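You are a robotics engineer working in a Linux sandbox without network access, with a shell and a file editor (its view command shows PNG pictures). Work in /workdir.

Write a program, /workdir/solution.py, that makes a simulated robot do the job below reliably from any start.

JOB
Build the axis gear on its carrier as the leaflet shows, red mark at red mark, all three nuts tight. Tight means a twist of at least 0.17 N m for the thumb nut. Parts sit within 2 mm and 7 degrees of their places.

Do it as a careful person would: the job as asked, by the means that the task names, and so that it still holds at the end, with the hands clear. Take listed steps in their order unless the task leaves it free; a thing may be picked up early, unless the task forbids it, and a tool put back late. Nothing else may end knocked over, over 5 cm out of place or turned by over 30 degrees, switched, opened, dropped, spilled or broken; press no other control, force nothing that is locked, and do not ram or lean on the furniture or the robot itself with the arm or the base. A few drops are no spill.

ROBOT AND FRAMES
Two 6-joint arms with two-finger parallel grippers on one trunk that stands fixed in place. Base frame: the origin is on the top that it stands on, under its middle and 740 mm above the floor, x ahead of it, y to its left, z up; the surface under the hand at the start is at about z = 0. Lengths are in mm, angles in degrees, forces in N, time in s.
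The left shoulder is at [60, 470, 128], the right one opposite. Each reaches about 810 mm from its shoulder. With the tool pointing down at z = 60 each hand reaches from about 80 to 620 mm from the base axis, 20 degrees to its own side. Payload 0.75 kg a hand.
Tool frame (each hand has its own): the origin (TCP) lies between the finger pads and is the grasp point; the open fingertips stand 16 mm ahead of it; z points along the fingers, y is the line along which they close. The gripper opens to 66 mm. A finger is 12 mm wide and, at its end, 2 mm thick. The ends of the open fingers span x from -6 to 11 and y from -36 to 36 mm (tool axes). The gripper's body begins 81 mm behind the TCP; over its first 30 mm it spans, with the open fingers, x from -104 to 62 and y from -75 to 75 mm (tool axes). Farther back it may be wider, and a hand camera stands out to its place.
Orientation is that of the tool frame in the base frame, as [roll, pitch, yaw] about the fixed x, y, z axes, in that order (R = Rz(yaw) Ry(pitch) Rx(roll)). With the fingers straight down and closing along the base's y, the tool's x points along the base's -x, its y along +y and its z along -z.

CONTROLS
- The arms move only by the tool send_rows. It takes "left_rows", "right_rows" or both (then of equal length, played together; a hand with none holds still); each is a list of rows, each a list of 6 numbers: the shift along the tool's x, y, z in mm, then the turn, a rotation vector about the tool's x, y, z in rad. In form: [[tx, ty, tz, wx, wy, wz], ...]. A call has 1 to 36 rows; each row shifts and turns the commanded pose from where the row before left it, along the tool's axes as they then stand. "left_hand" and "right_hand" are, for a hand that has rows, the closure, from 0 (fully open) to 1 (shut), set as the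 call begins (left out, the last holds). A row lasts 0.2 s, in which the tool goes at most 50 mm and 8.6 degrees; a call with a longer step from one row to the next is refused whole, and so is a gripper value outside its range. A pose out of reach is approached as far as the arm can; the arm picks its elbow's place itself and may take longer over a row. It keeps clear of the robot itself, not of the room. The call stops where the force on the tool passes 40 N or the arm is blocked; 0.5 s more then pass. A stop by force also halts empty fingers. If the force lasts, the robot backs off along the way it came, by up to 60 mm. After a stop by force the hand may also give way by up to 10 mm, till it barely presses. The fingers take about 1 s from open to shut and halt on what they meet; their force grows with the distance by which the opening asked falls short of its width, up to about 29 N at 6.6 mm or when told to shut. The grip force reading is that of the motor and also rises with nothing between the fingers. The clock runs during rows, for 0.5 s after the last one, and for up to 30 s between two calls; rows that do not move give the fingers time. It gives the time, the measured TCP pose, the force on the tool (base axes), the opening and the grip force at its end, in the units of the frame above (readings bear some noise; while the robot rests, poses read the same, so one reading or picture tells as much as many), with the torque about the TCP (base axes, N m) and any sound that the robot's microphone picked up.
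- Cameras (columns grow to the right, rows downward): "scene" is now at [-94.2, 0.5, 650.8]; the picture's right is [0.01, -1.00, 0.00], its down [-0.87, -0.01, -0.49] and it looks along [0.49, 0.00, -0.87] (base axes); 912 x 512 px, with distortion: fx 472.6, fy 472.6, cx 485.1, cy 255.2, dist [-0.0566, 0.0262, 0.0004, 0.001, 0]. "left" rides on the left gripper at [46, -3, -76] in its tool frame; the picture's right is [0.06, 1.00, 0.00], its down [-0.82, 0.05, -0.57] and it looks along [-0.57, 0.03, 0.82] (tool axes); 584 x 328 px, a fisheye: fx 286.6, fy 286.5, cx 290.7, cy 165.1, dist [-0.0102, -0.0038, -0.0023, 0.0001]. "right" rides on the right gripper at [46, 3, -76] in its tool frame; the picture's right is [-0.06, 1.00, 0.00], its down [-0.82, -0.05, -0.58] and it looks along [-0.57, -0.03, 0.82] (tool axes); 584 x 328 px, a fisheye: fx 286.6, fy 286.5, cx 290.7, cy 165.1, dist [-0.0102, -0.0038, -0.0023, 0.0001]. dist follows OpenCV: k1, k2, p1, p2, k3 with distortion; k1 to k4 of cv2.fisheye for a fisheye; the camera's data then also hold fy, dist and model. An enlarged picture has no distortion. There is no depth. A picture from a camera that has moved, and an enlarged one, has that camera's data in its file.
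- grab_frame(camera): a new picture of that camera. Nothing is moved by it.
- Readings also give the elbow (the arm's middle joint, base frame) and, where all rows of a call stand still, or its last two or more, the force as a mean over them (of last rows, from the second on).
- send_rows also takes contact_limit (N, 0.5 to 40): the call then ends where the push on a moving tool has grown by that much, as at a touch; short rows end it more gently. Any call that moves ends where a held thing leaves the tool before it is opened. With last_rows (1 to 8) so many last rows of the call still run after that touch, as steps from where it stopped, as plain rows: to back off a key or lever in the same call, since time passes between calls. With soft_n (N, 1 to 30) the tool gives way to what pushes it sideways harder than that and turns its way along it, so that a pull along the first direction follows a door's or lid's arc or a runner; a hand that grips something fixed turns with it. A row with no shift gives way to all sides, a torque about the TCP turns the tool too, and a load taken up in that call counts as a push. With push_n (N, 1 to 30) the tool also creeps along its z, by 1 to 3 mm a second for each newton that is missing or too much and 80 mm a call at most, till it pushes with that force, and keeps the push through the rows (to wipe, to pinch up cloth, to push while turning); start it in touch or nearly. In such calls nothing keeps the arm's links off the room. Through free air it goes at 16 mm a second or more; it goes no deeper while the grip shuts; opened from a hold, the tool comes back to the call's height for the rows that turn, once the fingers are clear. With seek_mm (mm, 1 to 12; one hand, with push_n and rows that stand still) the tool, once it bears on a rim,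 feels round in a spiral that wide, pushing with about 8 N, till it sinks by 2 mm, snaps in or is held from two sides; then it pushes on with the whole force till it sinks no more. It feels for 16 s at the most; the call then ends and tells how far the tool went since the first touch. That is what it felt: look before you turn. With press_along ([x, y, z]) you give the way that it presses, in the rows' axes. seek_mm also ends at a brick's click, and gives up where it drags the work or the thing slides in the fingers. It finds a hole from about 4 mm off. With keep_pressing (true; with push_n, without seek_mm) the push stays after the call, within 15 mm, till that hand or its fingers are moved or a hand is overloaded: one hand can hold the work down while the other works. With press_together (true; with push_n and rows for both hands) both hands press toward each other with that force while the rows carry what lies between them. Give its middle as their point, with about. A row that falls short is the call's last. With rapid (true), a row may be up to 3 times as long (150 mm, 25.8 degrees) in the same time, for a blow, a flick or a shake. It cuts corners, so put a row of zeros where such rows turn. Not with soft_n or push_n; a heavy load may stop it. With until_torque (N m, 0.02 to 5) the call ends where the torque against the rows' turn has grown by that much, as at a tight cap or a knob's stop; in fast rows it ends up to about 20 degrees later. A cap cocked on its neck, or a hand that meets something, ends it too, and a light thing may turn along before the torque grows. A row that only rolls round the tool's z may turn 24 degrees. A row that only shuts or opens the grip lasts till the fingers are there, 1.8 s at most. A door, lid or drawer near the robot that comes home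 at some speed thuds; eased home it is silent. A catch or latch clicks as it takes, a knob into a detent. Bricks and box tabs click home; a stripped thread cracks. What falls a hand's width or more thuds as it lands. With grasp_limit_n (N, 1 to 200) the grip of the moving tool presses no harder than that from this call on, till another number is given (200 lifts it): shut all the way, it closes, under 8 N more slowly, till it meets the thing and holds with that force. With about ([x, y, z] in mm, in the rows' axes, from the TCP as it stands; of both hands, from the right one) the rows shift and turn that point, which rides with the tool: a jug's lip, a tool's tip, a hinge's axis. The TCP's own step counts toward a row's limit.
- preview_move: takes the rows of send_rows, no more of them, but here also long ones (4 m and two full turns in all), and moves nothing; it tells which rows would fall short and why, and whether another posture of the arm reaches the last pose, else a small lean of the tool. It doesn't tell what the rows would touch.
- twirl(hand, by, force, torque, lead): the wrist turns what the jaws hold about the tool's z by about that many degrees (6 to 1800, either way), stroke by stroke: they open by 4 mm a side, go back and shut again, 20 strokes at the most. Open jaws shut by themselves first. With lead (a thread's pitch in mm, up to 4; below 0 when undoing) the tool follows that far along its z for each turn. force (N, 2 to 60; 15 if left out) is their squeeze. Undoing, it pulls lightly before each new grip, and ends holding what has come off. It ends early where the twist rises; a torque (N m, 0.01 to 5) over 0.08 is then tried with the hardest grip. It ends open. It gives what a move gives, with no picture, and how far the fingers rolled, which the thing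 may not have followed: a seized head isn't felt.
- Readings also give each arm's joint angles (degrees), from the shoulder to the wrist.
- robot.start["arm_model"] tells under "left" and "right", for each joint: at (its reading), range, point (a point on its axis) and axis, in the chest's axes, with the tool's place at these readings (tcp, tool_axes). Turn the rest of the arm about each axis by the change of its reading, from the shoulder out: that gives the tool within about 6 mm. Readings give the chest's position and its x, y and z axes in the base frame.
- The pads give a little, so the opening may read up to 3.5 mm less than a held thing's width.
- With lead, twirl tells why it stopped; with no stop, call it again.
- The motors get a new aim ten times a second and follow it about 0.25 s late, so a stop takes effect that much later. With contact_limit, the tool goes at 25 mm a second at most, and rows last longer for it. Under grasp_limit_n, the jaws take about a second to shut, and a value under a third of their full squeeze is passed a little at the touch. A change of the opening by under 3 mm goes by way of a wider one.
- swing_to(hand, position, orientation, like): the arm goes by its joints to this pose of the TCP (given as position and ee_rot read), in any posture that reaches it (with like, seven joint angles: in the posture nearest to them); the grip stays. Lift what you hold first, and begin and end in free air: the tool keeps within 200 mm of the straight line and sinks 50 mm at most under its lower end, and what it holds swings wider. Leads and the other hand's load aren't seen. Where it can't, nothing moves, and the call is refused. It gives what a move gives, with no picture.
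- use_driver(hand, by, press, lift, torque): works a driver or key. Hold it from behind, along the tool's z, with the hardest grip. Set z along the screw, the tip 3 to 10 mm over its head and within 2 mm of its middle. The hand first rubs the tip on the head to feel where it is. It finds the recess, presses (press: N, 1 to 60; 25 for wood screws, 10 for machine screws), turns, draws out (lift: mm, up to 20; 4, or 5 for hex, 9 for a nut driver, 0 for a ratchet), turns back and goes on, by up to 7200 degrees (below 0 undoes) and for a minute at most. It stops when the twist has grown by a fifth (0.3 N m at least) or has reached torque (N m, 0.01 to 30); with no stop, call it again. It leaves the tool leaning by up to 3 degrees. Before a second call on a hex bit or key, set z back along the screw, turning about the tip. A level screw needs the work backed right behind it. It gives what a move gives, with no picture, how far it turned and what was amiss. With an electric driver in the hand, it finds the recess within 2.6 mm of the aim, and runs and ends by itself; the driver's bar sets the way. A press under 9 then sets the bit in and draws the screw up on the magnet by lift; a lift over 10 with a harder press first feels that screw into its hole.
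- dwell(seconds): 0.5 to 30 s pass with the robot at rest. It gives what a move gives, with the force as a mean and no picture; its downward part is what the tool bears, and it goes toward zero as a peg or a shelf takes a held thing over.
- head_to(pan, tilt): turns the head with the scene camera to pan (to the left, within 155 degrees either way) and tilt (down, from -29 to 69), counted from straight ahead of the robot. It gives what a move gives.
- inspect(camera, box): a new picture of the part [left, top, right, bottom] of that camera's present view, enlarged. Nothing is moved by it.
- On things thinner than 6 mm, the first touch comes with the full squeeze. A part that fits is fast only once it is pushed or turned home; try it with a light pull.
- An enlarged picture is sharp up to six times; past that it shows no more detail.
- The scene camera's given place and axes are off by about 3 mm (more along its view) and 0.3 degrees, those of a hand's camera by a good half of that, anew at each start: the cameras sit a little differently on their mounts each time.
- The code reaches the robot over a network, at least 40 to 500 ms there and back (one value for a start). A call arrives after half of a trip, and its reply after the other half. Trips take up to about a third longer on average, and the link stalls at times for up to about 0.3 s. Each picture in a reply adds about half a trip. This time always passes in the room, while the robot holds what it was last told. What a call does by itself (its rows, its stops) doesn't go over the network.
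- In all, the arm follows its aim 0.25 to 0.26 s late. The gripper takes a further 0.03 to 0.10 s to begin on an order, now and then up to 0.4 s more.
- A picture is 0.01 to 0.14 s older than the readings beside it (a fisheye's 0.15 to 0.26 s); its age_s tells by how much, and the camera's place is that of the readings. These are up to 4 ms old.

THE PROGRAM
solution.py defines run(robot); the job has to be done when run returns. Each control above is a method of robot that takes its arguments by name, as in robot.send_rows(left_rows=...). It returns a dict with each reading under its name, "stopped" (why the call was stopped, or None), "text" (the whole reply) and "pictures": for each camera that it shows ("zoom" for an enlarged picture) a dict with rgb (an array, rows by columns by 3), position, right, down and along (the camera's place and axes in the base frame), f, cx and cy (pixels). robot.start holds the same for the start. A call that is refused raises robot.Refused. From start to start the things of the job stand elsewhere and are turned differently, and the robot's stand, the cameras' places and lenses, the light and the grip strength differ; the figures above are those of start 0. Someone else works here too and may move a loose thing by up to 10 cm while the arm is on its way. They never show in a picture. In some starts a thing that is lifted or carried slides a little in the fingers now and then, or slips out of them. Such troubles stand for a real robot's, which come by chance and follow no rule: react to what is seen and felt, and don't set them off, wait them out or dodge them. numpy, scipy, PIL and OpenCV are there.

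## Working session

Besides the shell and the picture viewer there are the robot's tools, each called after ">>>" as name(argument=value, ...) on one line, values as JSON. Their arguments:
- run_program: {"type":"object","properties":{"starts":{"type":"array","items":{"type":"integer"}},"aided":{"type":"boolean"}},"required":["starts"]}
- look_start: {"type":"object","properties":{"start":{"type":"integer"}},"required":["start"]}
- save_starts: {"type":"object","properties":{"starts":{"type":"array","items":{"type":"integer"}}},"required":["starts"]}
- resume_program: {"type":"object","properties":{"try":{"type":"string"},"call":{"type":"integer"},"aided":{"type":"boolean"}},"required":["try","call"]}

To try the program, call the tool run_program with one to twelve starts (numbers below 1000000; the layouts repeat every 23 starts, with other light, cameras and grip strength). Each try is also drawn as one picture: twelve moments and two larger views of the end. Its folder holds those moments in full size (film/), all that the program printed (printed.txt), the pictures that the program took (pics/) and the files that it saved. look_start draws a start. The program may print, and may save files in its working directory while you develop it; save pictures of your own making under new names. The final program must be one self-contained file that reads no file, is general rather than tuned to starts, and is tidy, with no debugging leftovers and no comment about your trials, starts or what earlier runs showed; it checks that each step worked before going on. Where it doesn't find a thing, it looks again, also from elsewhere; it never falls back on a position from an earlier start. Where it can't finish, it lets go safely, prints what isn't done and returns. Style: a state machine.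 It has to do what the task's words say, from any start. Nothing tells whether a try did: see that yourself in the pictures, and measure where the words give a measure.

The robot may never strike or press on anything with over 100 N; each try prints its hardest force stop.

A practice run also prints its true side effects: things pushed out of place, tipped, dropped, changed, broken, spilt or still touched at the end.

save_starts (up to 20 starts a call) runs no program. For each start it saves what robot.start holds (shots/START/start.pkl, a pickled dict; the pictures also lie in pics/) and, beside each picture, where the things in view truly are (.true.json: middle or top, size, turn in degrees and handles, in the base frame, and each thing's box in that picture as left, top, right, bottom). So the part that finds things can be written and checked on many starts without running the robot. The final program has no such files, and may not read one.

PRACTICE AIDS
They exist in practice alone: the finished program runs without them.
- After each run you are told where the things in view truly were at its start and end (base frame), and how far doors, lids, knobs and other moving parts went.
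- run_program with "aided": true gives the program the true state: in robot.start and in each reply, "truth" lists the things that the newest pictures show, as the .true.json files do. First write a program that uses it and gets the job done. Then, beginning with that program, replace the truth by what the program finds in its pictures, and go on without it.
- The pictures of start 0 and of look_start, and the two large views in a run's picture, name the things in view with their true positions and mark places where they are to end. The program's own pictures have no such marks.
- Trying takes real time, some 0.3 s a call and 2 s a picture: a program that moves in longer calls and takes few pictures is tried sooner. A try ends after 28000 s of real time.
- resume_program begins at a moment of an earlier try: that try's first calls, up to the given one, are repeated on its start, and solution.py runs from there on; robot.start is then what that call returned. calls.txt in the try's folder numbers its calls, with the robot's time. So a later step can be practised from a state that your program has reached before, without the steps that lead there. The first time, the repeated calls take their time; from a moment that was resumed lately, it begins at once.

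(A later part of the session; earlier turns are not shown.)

View /tmp/a.png

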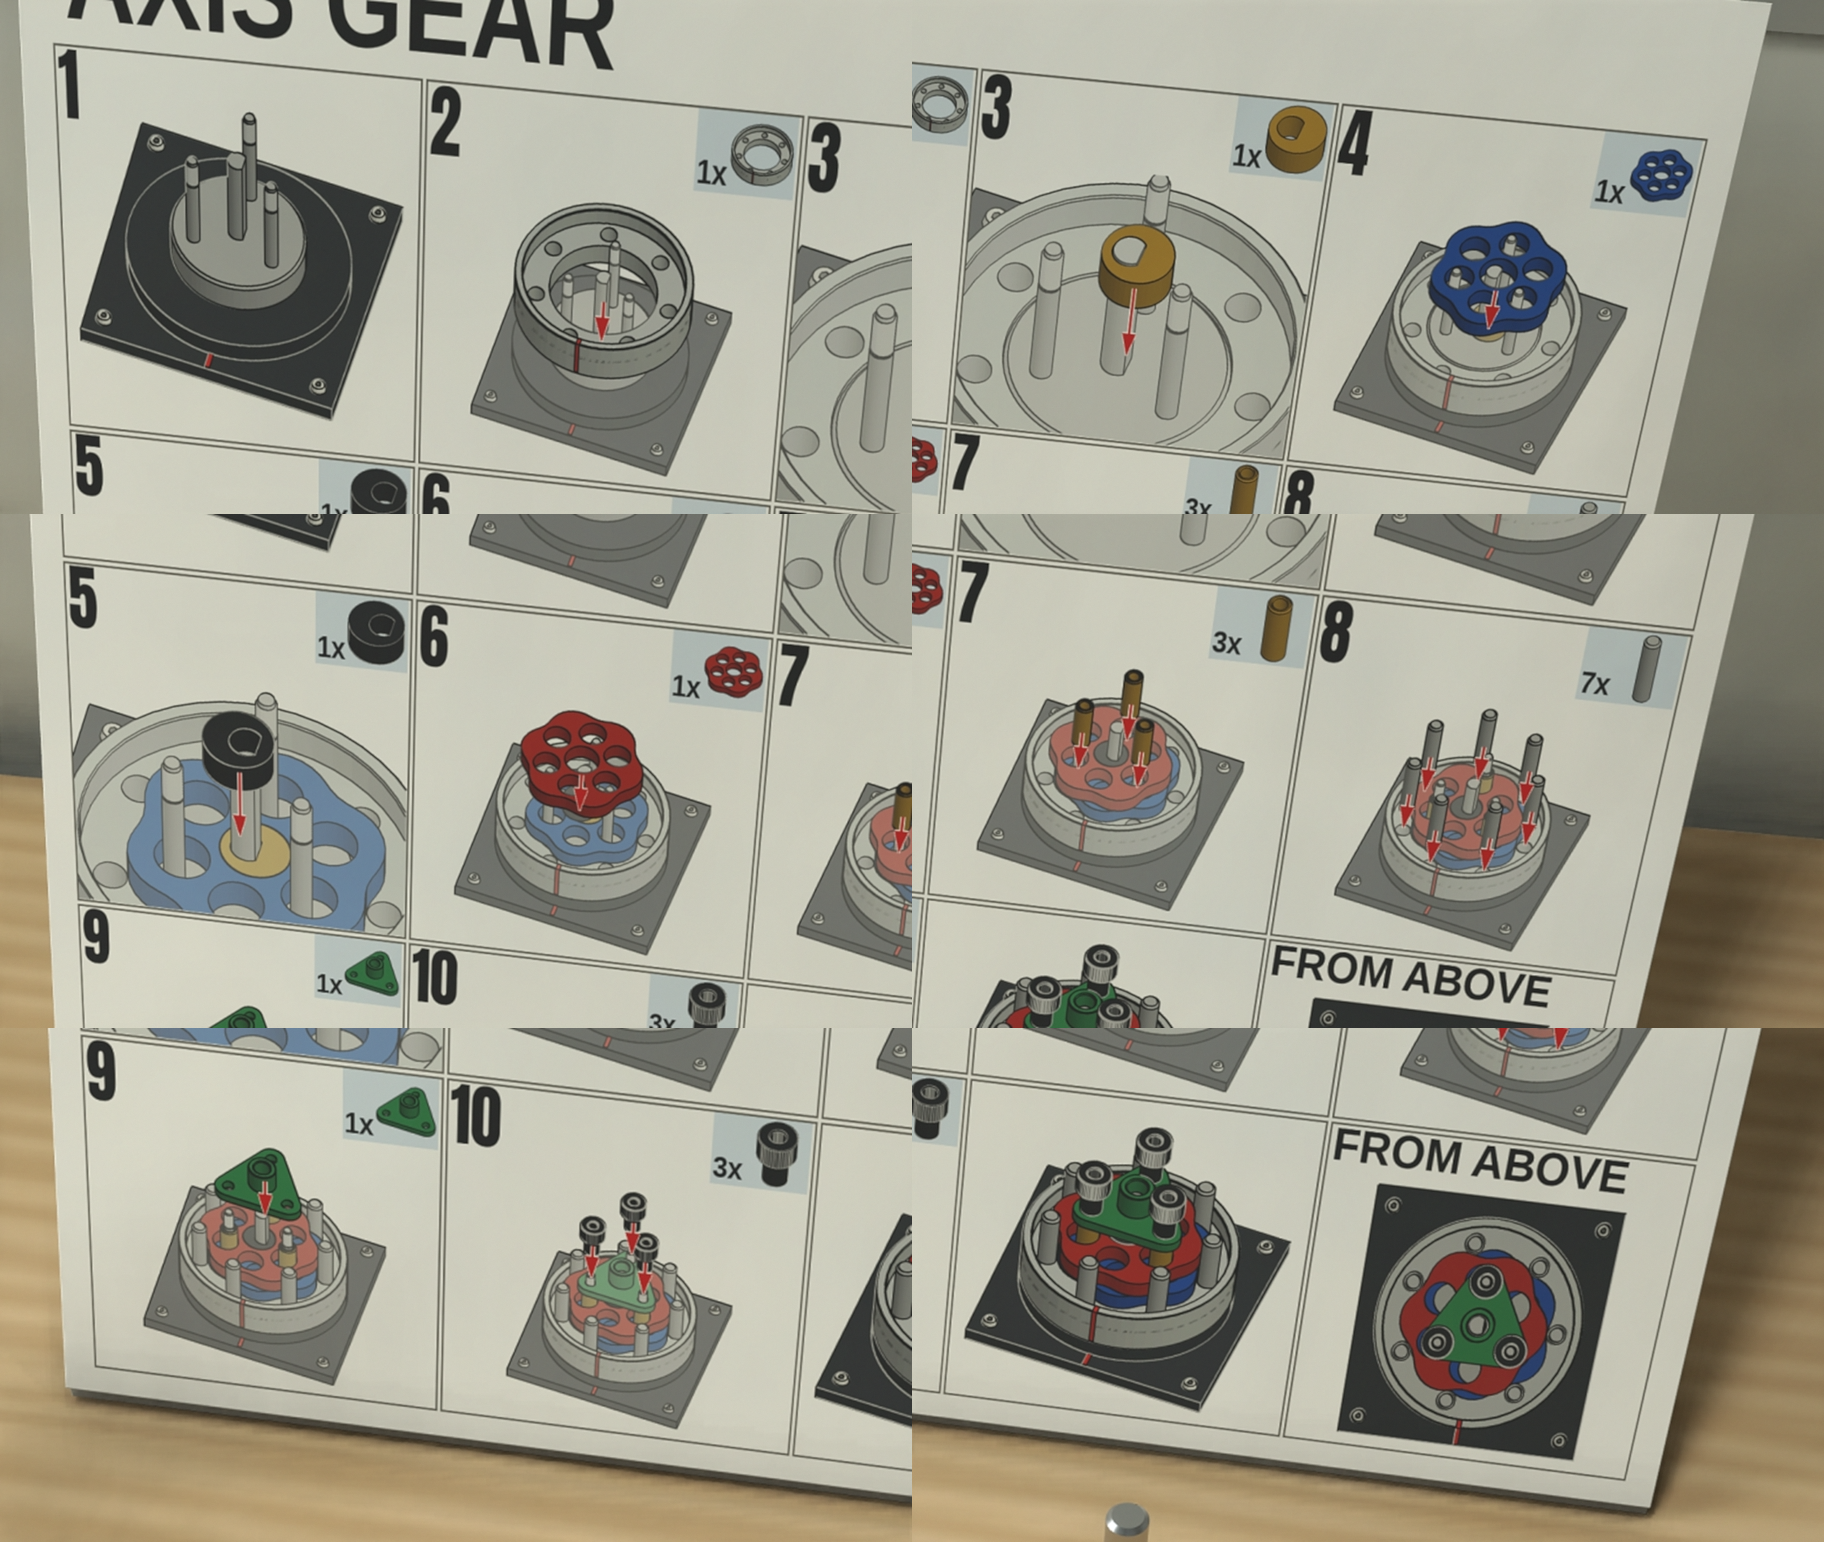

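View /tmp/b.png

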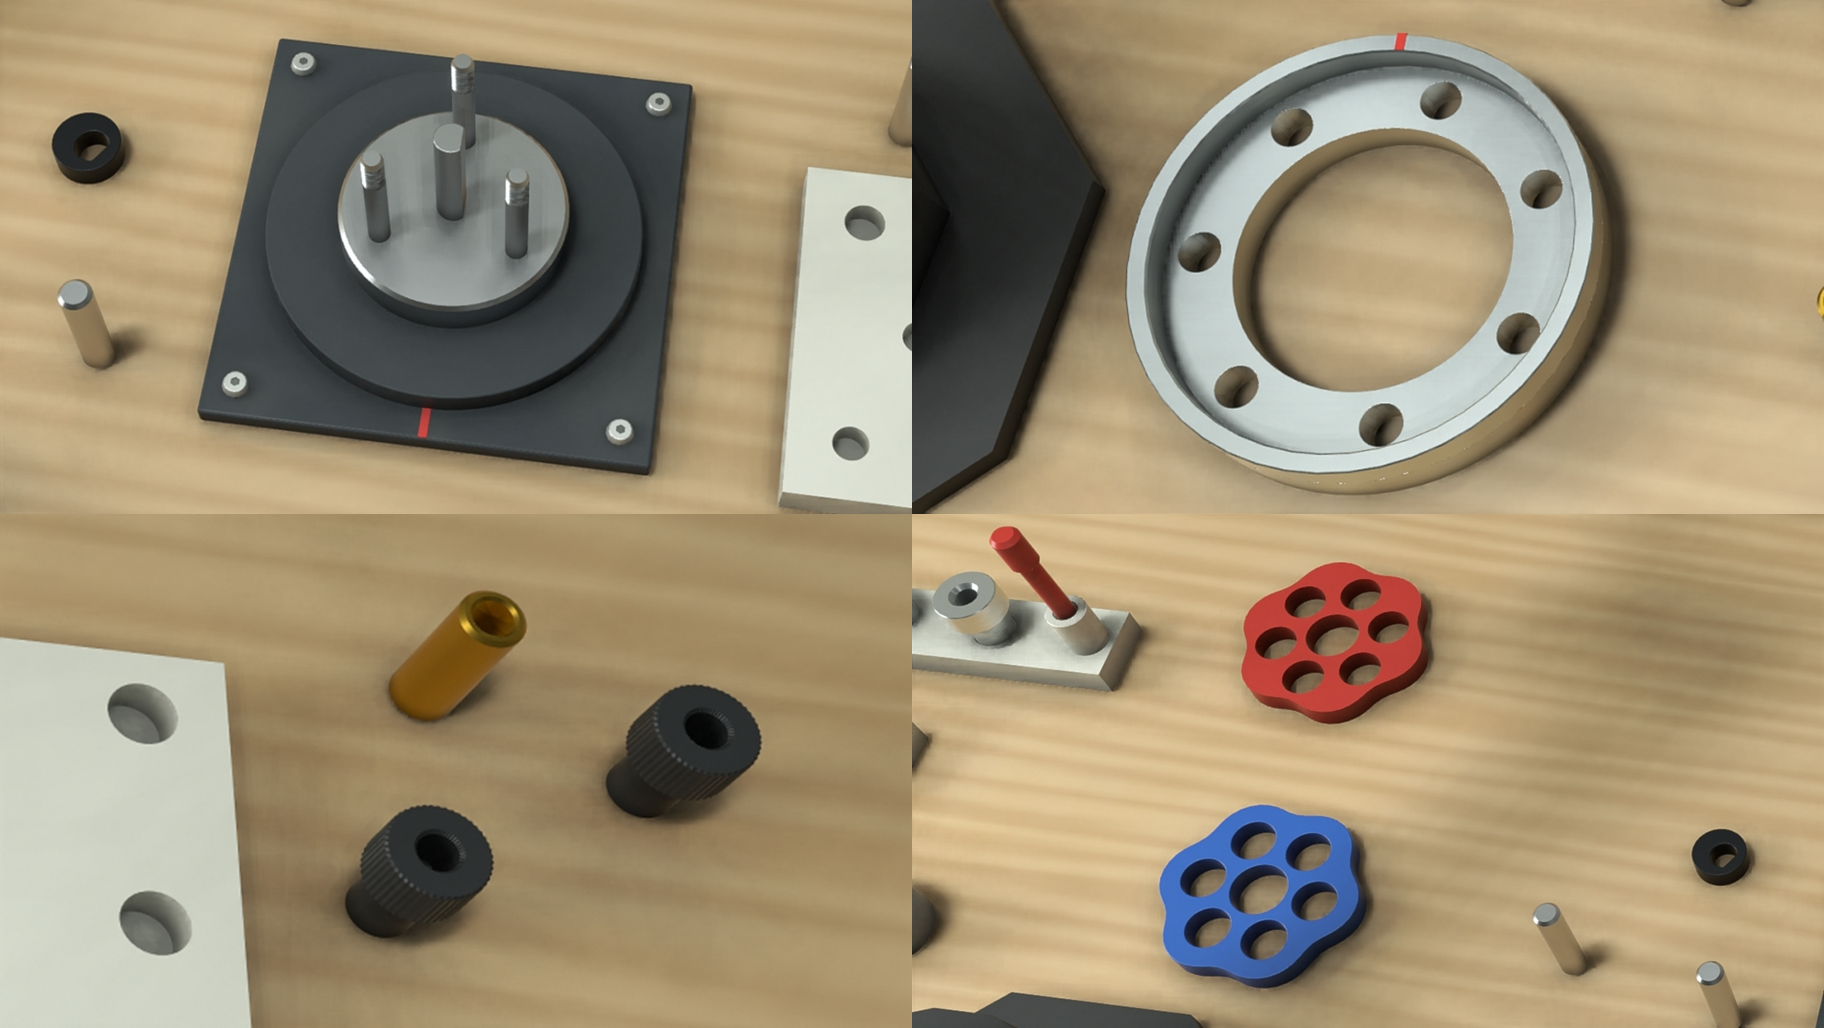

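View /workdir/runs/003_start4/film.png

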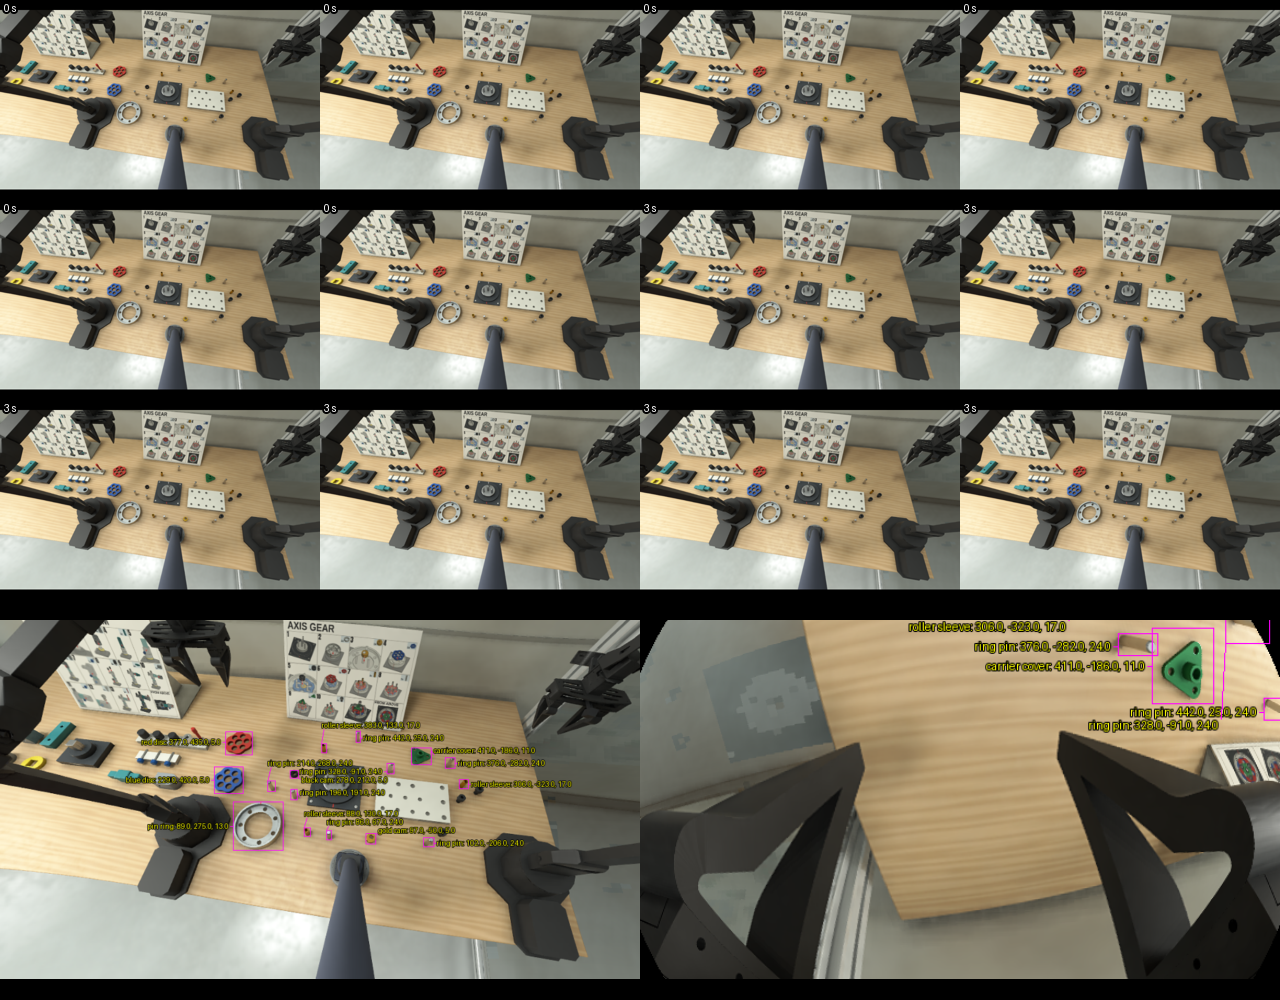

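```bash
cd /workdir; ls runs/003_start4/film; python3 -c "
import json,pickle,numpy as np
from collections import defaultdict
d=defaultdict(list)
for i in range(25):
    s=pickle.load(open(f'shots/{i}/start.pkl','rb'))
    t=json.load(open(f'shots/{i}/pics/000_scene.true.json'))['things']
    c=s['pictures']['scene']
    P=np.array([x['centre'] for x in t]); S=np.array([max(x['size'][:2])/2 for x in t])
    D=np.linalg.norm(P[:,None,:2]-P[None,:,:2],axis=2)-S[:,None]-S[None]+np.eye(len(t))*1e3
    print(i,len(t),c['position'],round(c['f']),s['head pan, tilt'],s['left_position'],s['right_position'],s['arm_model']['left']['point'][0],'gap',D.min().round(), set((x['tilt'],x['foot_top_z'][0]) for x in t), set(x['name'] for x in t)-{'pin ring','gold cam','blue disc','black cam','red disc','ring pin','roller sleeve','carrier cover'})
    for x in t: d[x['name']].append(x['centre'])
for k,v in d.items(): print(k,np.min(v,0),np.max(v,0))
"
```

```text
00_0s.png
01_0s.png
02_0s.png
03_0s.png
04_0s.png
05_0s.png
06_3s.png
07_3s.png
08_3s.png
09_3s.png
10_3s.png
11_3s.png
0 16 [-9.420e+01  5.000e-01  6.508e+02] 473 [0.5, 60.7] [288.2, 13.5, 242.6] [331.8, -253.6, 244.6] [60.0, 470.0, -48.0] gap 22.0 {(0, 0.0)} set()
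1 16 [-93.9   4.3 651.1] 374 [3.7, 60.4] [330.7, 123.7, 243.2] [319.6, -149.2, 243.4] [60.0, 470.0, -48.0] gap 43.0 {(0, 0.0)} set()
2 16 [-93.5  13.4 652.8] 419 [11.5, 58.9] [324.3, 264.0, 244.7] [286.4, -27.4, 242.0] [60.0, 470.0, -48.0] gap 22.0 {(0, 0.0)} set()
3 16 [-91.7  -3.1 653.2] 374 [-2.7, 58.5] [297.2, 193.9, 307.1] [336.5, -102.3, 242.5] [60.0, 470.0, -48.0] gap 24.0 {(0, 0.0)} set()
4 16 [-98.9   8.4 646.9] 331 [7.9, 64.2] [317.8, 356.8, 312.1] [394.8, -469.4, 202.3] [60.0, 470.0, -48.0] gap 50.0 {(0, 0.0)} set()
5 16 [-92.7  -5.9 652.4] 384 [-5.0, 59.2] [277.9, 78.8, 269.3] [339.7, -243.0, 244.3] [60.0, 470.0, -48.0] gap 32.0 {(0, 0.0)} set()
6 16 [-98.1  -9.1 647.6] 432 [-8.3, 63.5] [300.2, 470.9, 313.9] [336.3, -338.6, 318.9] [60.0, 470.0, -48.0] gap 16.0 {(0, 0.0)} set()
7 16 [-99.   13.7 647.6] 362 [12.7, 63.5] [309.3, 172.0, 243.7] [342.8, -78.7, 242.3] [60.0, 470.0, -48.0] gap 25.0 {(0, 0.0)} set()
8 16 [-89.6   3.  655.7] 353 [2.4, 56.5] [345.9, 69.4, 242.1] [300.6, -186.1, 244.6] [60.0, 470.0, -48.0] gap 30.0 {(0, 0.0)} set()
9 16 [-95.7  -3.2 649.3] 379 [-2.8, 62.0] [332.7, 119.2, 242.8] [325.8, -133.9, 243.4] [60.0, 470.0, -48.0] gap 20.0 {(0, 0.0)} set()
10 16 [-97.1   2.3 647.9] 426 [2.1, 63.2] [337.0, 103.5, 242.7] [263.5, -118.0, 294.0] [60.0, 470.0, -48.0] gap 37.0 {(0, 0.0)} set()
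11 16 [-97.3   7.5 648.2] 396 [6.8, 63.0] [329.9, 126.3, 242.9] [319.4, -150.2, 284.7] [60.0, 470.0, -48.0] gap 27.0 {(0, 0.0)} set()
12 16 [-96.  -16.1 650.9] 433 [-14.2, 60.6] [276.2, 85.9, 277.4] [316.3, -158.2, 243.7] [60.0, 470.0, -48.0] gap 27.0 {(0, 0.0)} set()
13 16 [-96.  -15.5 650.7] 354 [-13.6, 60.7] [272.4, 97.0, 279.1] [299.6, -187.4, 244.5] [60.0, 470.0, -48.0] gap 27.0 {(0, 0.0)} set()
14 16 [-96.2   5.9 649. ] 351 [5.3, 62.2] [299.9, 470.2, 323.9] [256.2, -384.6, 344.9] [60.0, 470.0, -48.0] gap 21.0 {(0, 0.0)} set()
15 16 [-97.1   1.9 647.9] 390 [1.7, 63.2] [338.8, 100.1, 242.4] [320.7, -146.3, 244.2] [60.0, 470.0, -48.0] gap 27.0 {(0, 0.0)} set()
16 16 [-94.3  -0.8 650.6] 417 [-0.8, 60.9] [335.8, 108.0, 243.3] [321.1, -146.5, 243.7] [60.0, 470.0, -48.0] gap 22.0 {(0, 4.0), (0, 0.0)} set()
17 16 [-95.1   7.  650.2] 348 [6.2, 61.2] [318.9, 152.1, 243.1] [321.8, -144.3, 270.2] [60.0, 470.0, -48.0] gap 24.0 {(0, 0.0)} set()
18 16 [-94.4   4.1 650.6] 397 [3.5, 60.8] [370.9, 244.7, 243.7] [284.9, -42.6, 275.0] [60.0, 470.0, -48.0] gap 22.0 {(0, 0.0)} set()
19 16 [-95.3   1.4 649.7] 389 [1.3, 61.6] [350.9, 227.9, 244.5] [277.9, -73.8, 277.6] [60.0, 470.0, -48.0] gap 32.0 {(0, 0.0)} set()
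20 16 [-93.8  -2.7 651.2] 460 [-2.3, 60.3] [321.3, 147.2, 243.5] [333.4, -113.0, 242.8] [60.0, 470.0, -48.0] gap 21.0 {(0, 0.0)} set()
21 16 [-92.4   6.3 652.8] 342 [5.4, 59.0] [316.7, 156.6, 244.0] [322.7, -141.5, 243.5] [60.0, 470.0, -48.0] gap 21.0 {(0, 0.0)} set()
22 16 [-94.7 -10.6 651.1] 335 [-9.2, 60.5] [341.4, 90.6, 242.4] [349.4, -297.5, 265.6] [60.0, 470.0, -48.0] gap 29.0 {(0, 0.0)} set()
23 16 [-95.9  -7.2 649.4] 428 [-6.4, 61.8] [348.3, 57.1, 242.1] [319.2, -270.0, 299.6] [60.0, 470.0, -48.0] gap 22.0 {(0, 0.0)} set()
24 16 [-91.4   8.9 654.2] 379 [7.4, 57.8] [317.9, 155.3, 270.6] [265.6, -113.3, 289.2] [60.0, 470.0, -48.0] gap 43.0 {(0, 0.0)} set()
pin ring [87. 66. 13.] [350. 410.  13.]
gold cam [  65. -173.    5.] [496. 450.   5.]
blue disc [ 67. 105.   5.] [439. 485.   5.]
black cam [103. -66.   5.] [598. 399.   5.]
red disc [302. 194.   5.] [552. 435.   5.]
ring pin [  58. -509.   24.] [550. 268.  28.]
roller sleeve [  79. -510.   17.] [550. 155.  17.]
carrier cover [ 114. -385.   11.] [552. 164.  11.]
```

View /tmp/m2.png

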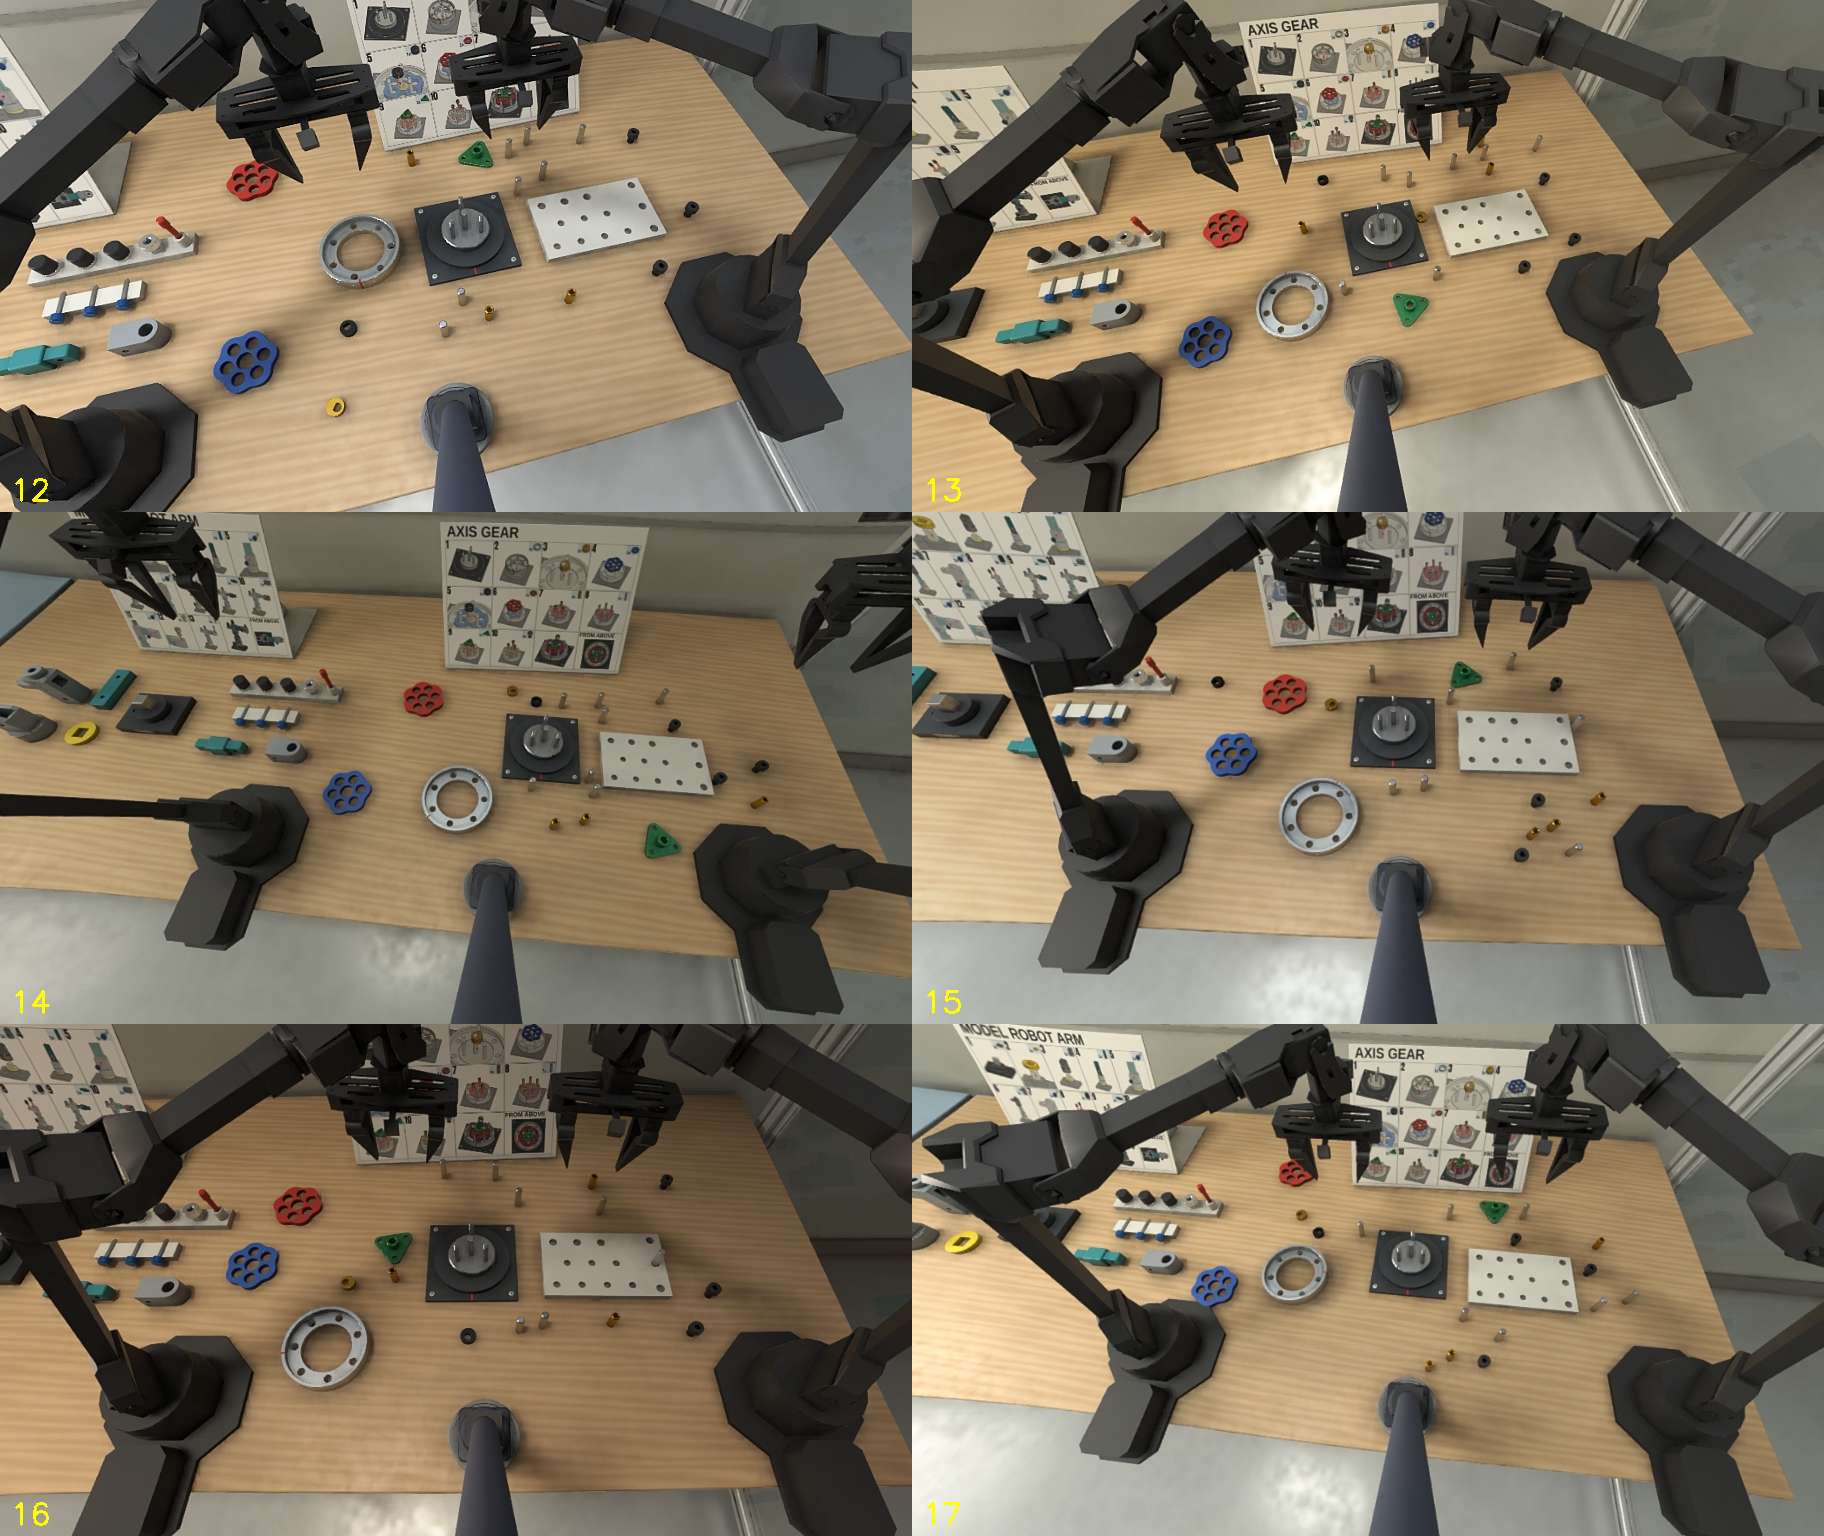

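View /tmp/m3.png

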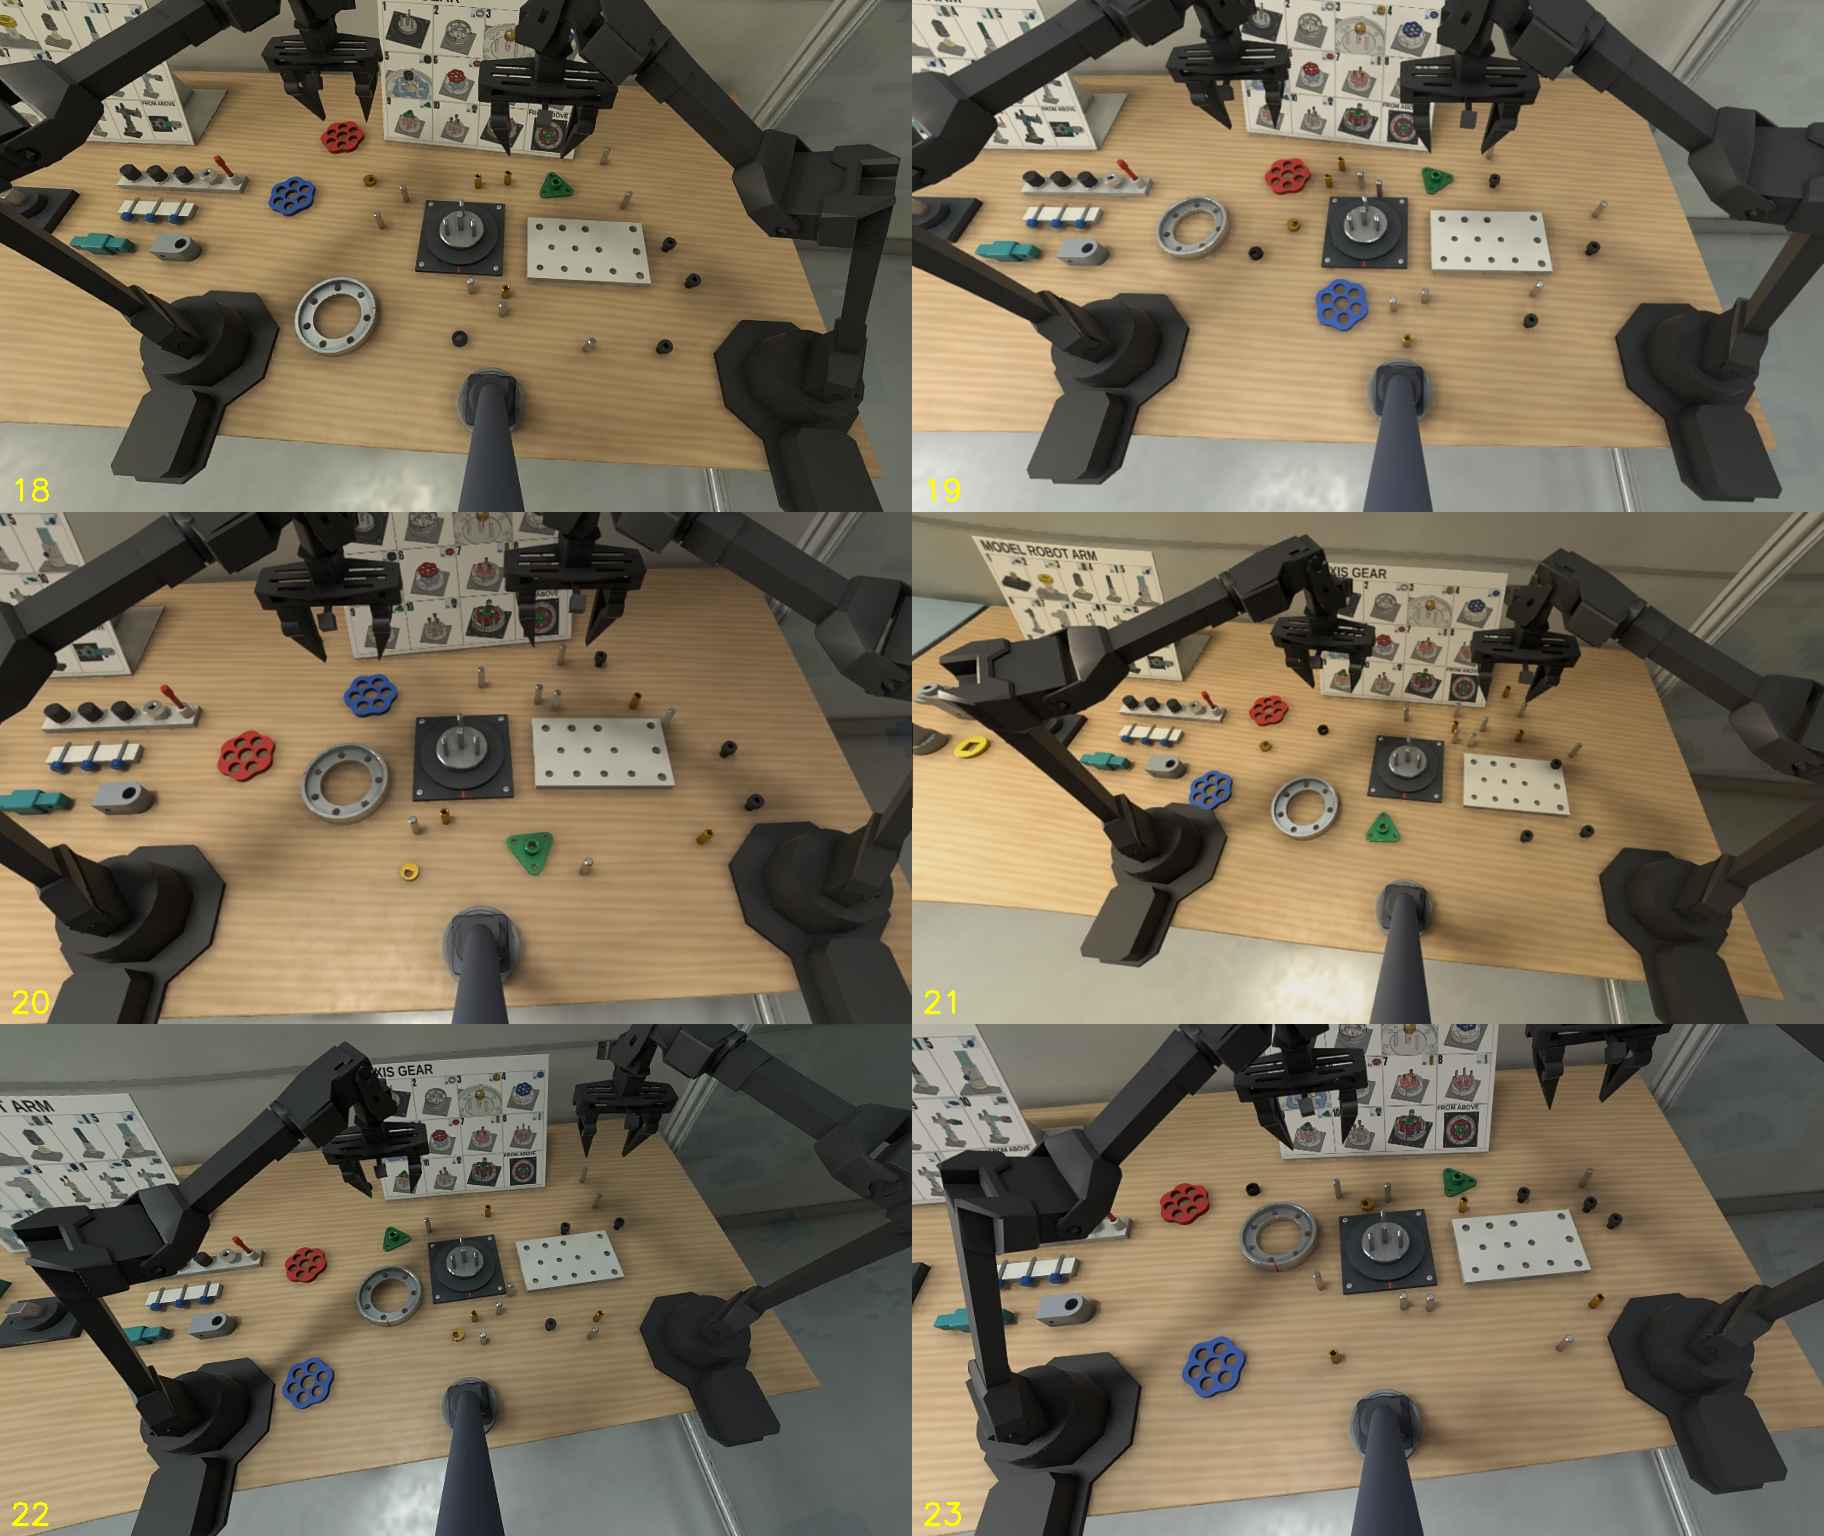

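```bash
mkdir -p /workdir/dev; cd /workdir
cat > solution.py <<'EOF'
import numpy as np, cv2, pickle, time, os, sys
from scipy.spatial.transform import Rotation as Rot
LOG=[]
def pose(r,h):
    T=np.eye(4); T[:3,:3]=Rot.from_euler('xyz',r[h+'_ee_rot'],degrees=True).as_matrix(); T[:3,3]=r[h+'_position']; return T
def mk(p,yaw=0,tilt=(0,0)):
    T=np.eye(4); T[:3,:3]=(Rot.from_rotvec(np.radians([tilt[0],tilt[1],0]))*Rot.from_euler('z',yaw,degrees=True)).as_matrix()@np.diag([-1,1,-1.]); T[:3,3]=p; return T
def rows(A,B,step=30,rs=6):
    rv=Rot.from_matrix(A[:3,:3].T@B[:3,:3]).as_rotvec(); d=B[:3,3]-A[:3,3]
    n=int(max(1,np.ceil(np.linalg.norm(d)/step),np.ceil(np.degrees(np.linalg.norm(rv))/rs)))
    out=[];R=A[:3,:3]
    for i in range(n):
        out.append([*map(float,R.T@d/n),*map(float,rv/n)]); R=R@Rot.from_rotvec(rv/n).as_matrix()
    return out
def run(robot):
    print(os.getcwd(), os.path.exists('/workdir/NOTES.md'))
    cmd={h:pose(robot.start,h) for h in ('left','right')}
    def go(h,T,**k):
        t=time.time()
        r=robot.send_rows(**{h+'_rows':rows(cmd[h],T)},**k); cmd[h]=T
        M=pose(r,h)
        print(h,'cmd',T[:3,3].round(1),'err',(M[:3,3]-T[:3,3]).round(1),np.degrees(Rot.from_matrix(M[:3,:3]@T[:3,:3].T).as_rotvec()).round(1),r['stopped'],r['t'],r[h+'_joint angles'],r[h+'_contact_force'],list(r['pictures']),round(time.time()-t,1))
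        return r
    r=go('right',mk([265,-100,200]))
    print(r['text']); print(r.keys())
    r=go('right',mk([265,65,150]))
    for i in range(3): r=go('right',mk([265,65,150]))
    for i in range(1,9): r=go('right',mk([265+i,65,150]))
    for i in range(1,9): r=go('right',mk([273-i,65,150]))
    for i in range(1,9): r=go('right',mk([265,65+i,150]))
    for i in range(1,9): r=go('right',mk([265,73-i,150]))
    for i in range(1,9): r=go('right',mk([265,65,150-i]))
    for i in range(1,9): r=go('right',mk([265,65,142+i]))
    t=time.time()
    r=robot.grab_frame(camera='right'); print(time.time()-t)
    r=robot.grab_frame(camera='scene'); print(time.time()-t)
    r=robot.inspect(camera='right',box=[146,0,438,164]); print(time.time()-t)
    print(r['text'])
EOF
```

```text
(no output)
```

>>> run_program(starts=[4])

```text
start 4: the program ran to its end; ended at 51 s after 56 calls; force stops 0; side effects: none; picture: runs/004_start4/film.png
truly, at the start (base frame, mm): pin ring middle [89.0, 275.0, 13.0], turned 96.0 degrees; gold cam middle [97.0, -50.0, 5.0], turned 161.0 degrees; blue disc middle [229.0, 420.0, 5.0], turned -5.0 degrees; black cam middle [278.0, 212.0, 5.0], turned -122.0 degrees; red disc middle [377.0, 435.0, 5.0], turned 138.0 degrees; ring pin middle [214.0, 268.0, 24.0], turned -36.0 degrees; ring pin middle [376.0, -282.0, 24.0], turned -123.0 degrees; ring pin middle [442.0, 25.0, 24.0], turned -90.0 degrees; ring pin middle [196.0, 191.0, 24.0], turned 145.0 degrees; ring pin middle [102.0, -206.0, 24.0], turned 118.0 degrees; ring pin middle [86.0, 67.0, 24.0], turned 42.0 degrees; ring pin middle [328.0, -91.0, 24.0], turned -28.0 degrees; roller sleeve middle [383.0, 133.0, 17.0], turned 78.0 degrees; roller sleeve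 middle [88.0, 130.0, 17.0], turned 125.0 degrees; roller sleeve middle [306.0, -323.0, 17.0], turned 116.0 degrees; carrier cover middle [411.0, -186.0, 11.0], turned -56.0 degrees
truly, at the end (base frame, mm): pin ring middle [89.0, 275.0, 13.0], turned 96.0 degrees; gold cam middle [97.0, -50.0, 5.0], turned 161.0 degrees; blue disc middle [229.0, 420.0, 5.0], turned -5.0 degrees; black cam middle [278.0, 212.0, 5.0], turned -122.0 degrees; red disc middle [377.0, 435.0, 5.0], turned 138.0 degrees; ring pin middle [214.0, 268.0, 24.0], turned -36.0 degrees; ring pin middle [376.0, -282.0, 24.0], turned -123.0 degrees; ring pin middle [442.0, 25.0, 24.0], turned -90.0 degrees; ring pin middle [196.0, 191.0, 24.0], turned 145.0 degrees; ring pin middle [102.0, -206.0, 24.0], turned 118.0 degrees; ring pin middle [86.0, 67.0, 24.0], turned 42.0 degrees; ring pin middle [328.0, -91.0, 24.0], turned -28.0 degrees; roller sleeve middle [383.0, 133.0, 17.0], turned 78.0 degrees; roller sleeve middle [88.0, 130.0, 17.0], turned 125.0 degrees; roller sleeve middle [306.0, -323.0, 17.0], turned 116.0 degrees; carrier cover middle [411.0, -186.0, 11.0], turned -56.0 degrees
.9 [68.7, 51.1, 0.0, 26.6, -1.0, 104.0, 68.5] [5.3, 14.4, 3.3] [] 0.5
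right cmd [265.  65. 149.] err [  1.2 -17.  -15.4] [-1.9 -0.4 -0.1] None 36.8 [68.7, 50.7, 0.0, 27.6, -1.0, 103.5, 68.5] [6.3, 14.5, 2.9] [] 0.5
right cmd [265.  65. 148.] err [  1.  -17.6 -15.4] [-1.9 -0.4 -0.1] None 37.7 [68.7, 50.1, 0.0, 28.8, -1.0, 102.7, 68.5] [6.5, 14.4, 3.1] [] 1.3
right cmd [265.  65. 147.] err [  0.9 -17.8 -14.2] [-2.  -0.4 -0.1] None 38.6 [68.7, 50.2, 0.0, 28.7, -1.0, 102.9, 68.5] [0.8, 1.9, -1.3] [] 0.5
right cmd [265.  65. 146.] err [  1.2 -16.9 -14.4] [-1.8 -0.4 -0.1] None 39.4 [68.7, 50.1, 0.0, 29.1, -1.0, 102.4, 68.5] [5.4, 13.9, 2.2] [] 0.5
right cmd [265.  65. 145.] err [  1.1 -16.8 -14.8] [-1.8 -0.4 -0.1] None 40.3 [68.7, 50.0, 0.0, 29.5, -1.0, 102.1, 68.5] [5.7, 14.9, 2.5] [] 0.5
right cmd [265.  65. 144.] err [  1.1 -16.8 -13.7] [-1.8 -0.4 -0.1] None 41.2 [68.7, 50.0, 0.0, 29.4, -1.0, 102.1, 68.5] [1.9, 4.0, -1.3] [] 0.5
right cmd [265.  65. 143.] err [  1.3 -16.7 -15.8] [-1.9 -0.4 -0. ] None 42.1 [68.7, 49.9, 0.0, 30.3, -1.0, 101.5, 68.5] [5.7, 15.1, 2.5] [] 0.5
right cmd [265.  65. 142.] err [  1.3 -16.7 -14.8] [-1.9 -0.4 -0. ] None 43.0 [68.7, 49.9, 0.0, 30.3, -1.0, 101.5, 68.5] [4.6, 12.9, 1.9] [] 1.3
right cmd [265.  65. 143.] err [  1.1 -17.2 -15.6] [-2.  -0.4 -0. ] None 43.8 [68.7, 49.9, 0.0, 30.2, -1.0, 101.6, 68.5] [2.0, 5.7, -1.7] [] 0.5
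right cmd [265.  65. 144.] err [  1.1 -17.5 -16.3] [-2.  -0.4 -0. ] None 44.7 [68.7, 49.8, 0.0, 30.3, -1.1, 101.6, 68.5] [5.7, 12.9, 1.4] [] 0.5
right cmd [265.  65. 145.] err [  0.5 -18.1 -16.9] [-2.2 -0.3 -0. ] None 45.7 [68.7, 49.9, 0.0, 30.2, -1.1, 101.9, 68.5] [1.7, 3.2, -2.6] [] 0.5
right cmd [265.  65. 146.] err [  0.5 -18.1 -17.6] [-2.2 -0.3 -0. ] None 46.6 [68.7, 49.8, 0.0, 30.2, -1.1, 101.9, 68.5] [2.7, 6.6, -0.8] [] 0.5
right cmd [265.  65. 147.] err [  0.7 -18.3 -15.8] [-2.2 -0.3 -0.1] None 47.5 [68.7, 49.9, 0.0, 29.5, -1.1, 102.6, 68.5] [-1.4, -2.5, -3.2] [] 0.5
right cmd [265.  65. 148.] err [  0.5 -18.7 -15.8] [-2.2 -0.3 -0.1] None 48.3 [68.7, 49.9, 0.0, 29.3, -1.1, 102.7, 68.5] [-1.5, -2.2, -4.0] [] 1.3
right cmd [265.  65. 149.] err [  0.4 -18.9 -16.4] [-2.2 -0.3 -0.1] None 49.2 [68.7, 49.9, 0.0, 29.3, -1.1, 102.8, 68.5] [-1.1, -3.4, -3.9] [] 0.5
right cmd [265.  65. 150.] err [  0.5 -18.9 -15.3] [-2.1 -0.3 -0.1] None 50.1 [68.7, 49.9, 0.0, 28.8, -1.1, 103.2, 68.5] [-1.1, -3.6, -3.3] [] 0.5
1.4352736473083496
2.7657418251037598
4.074607849121094
1.57 times; it has an f, cx and cy of its own
```

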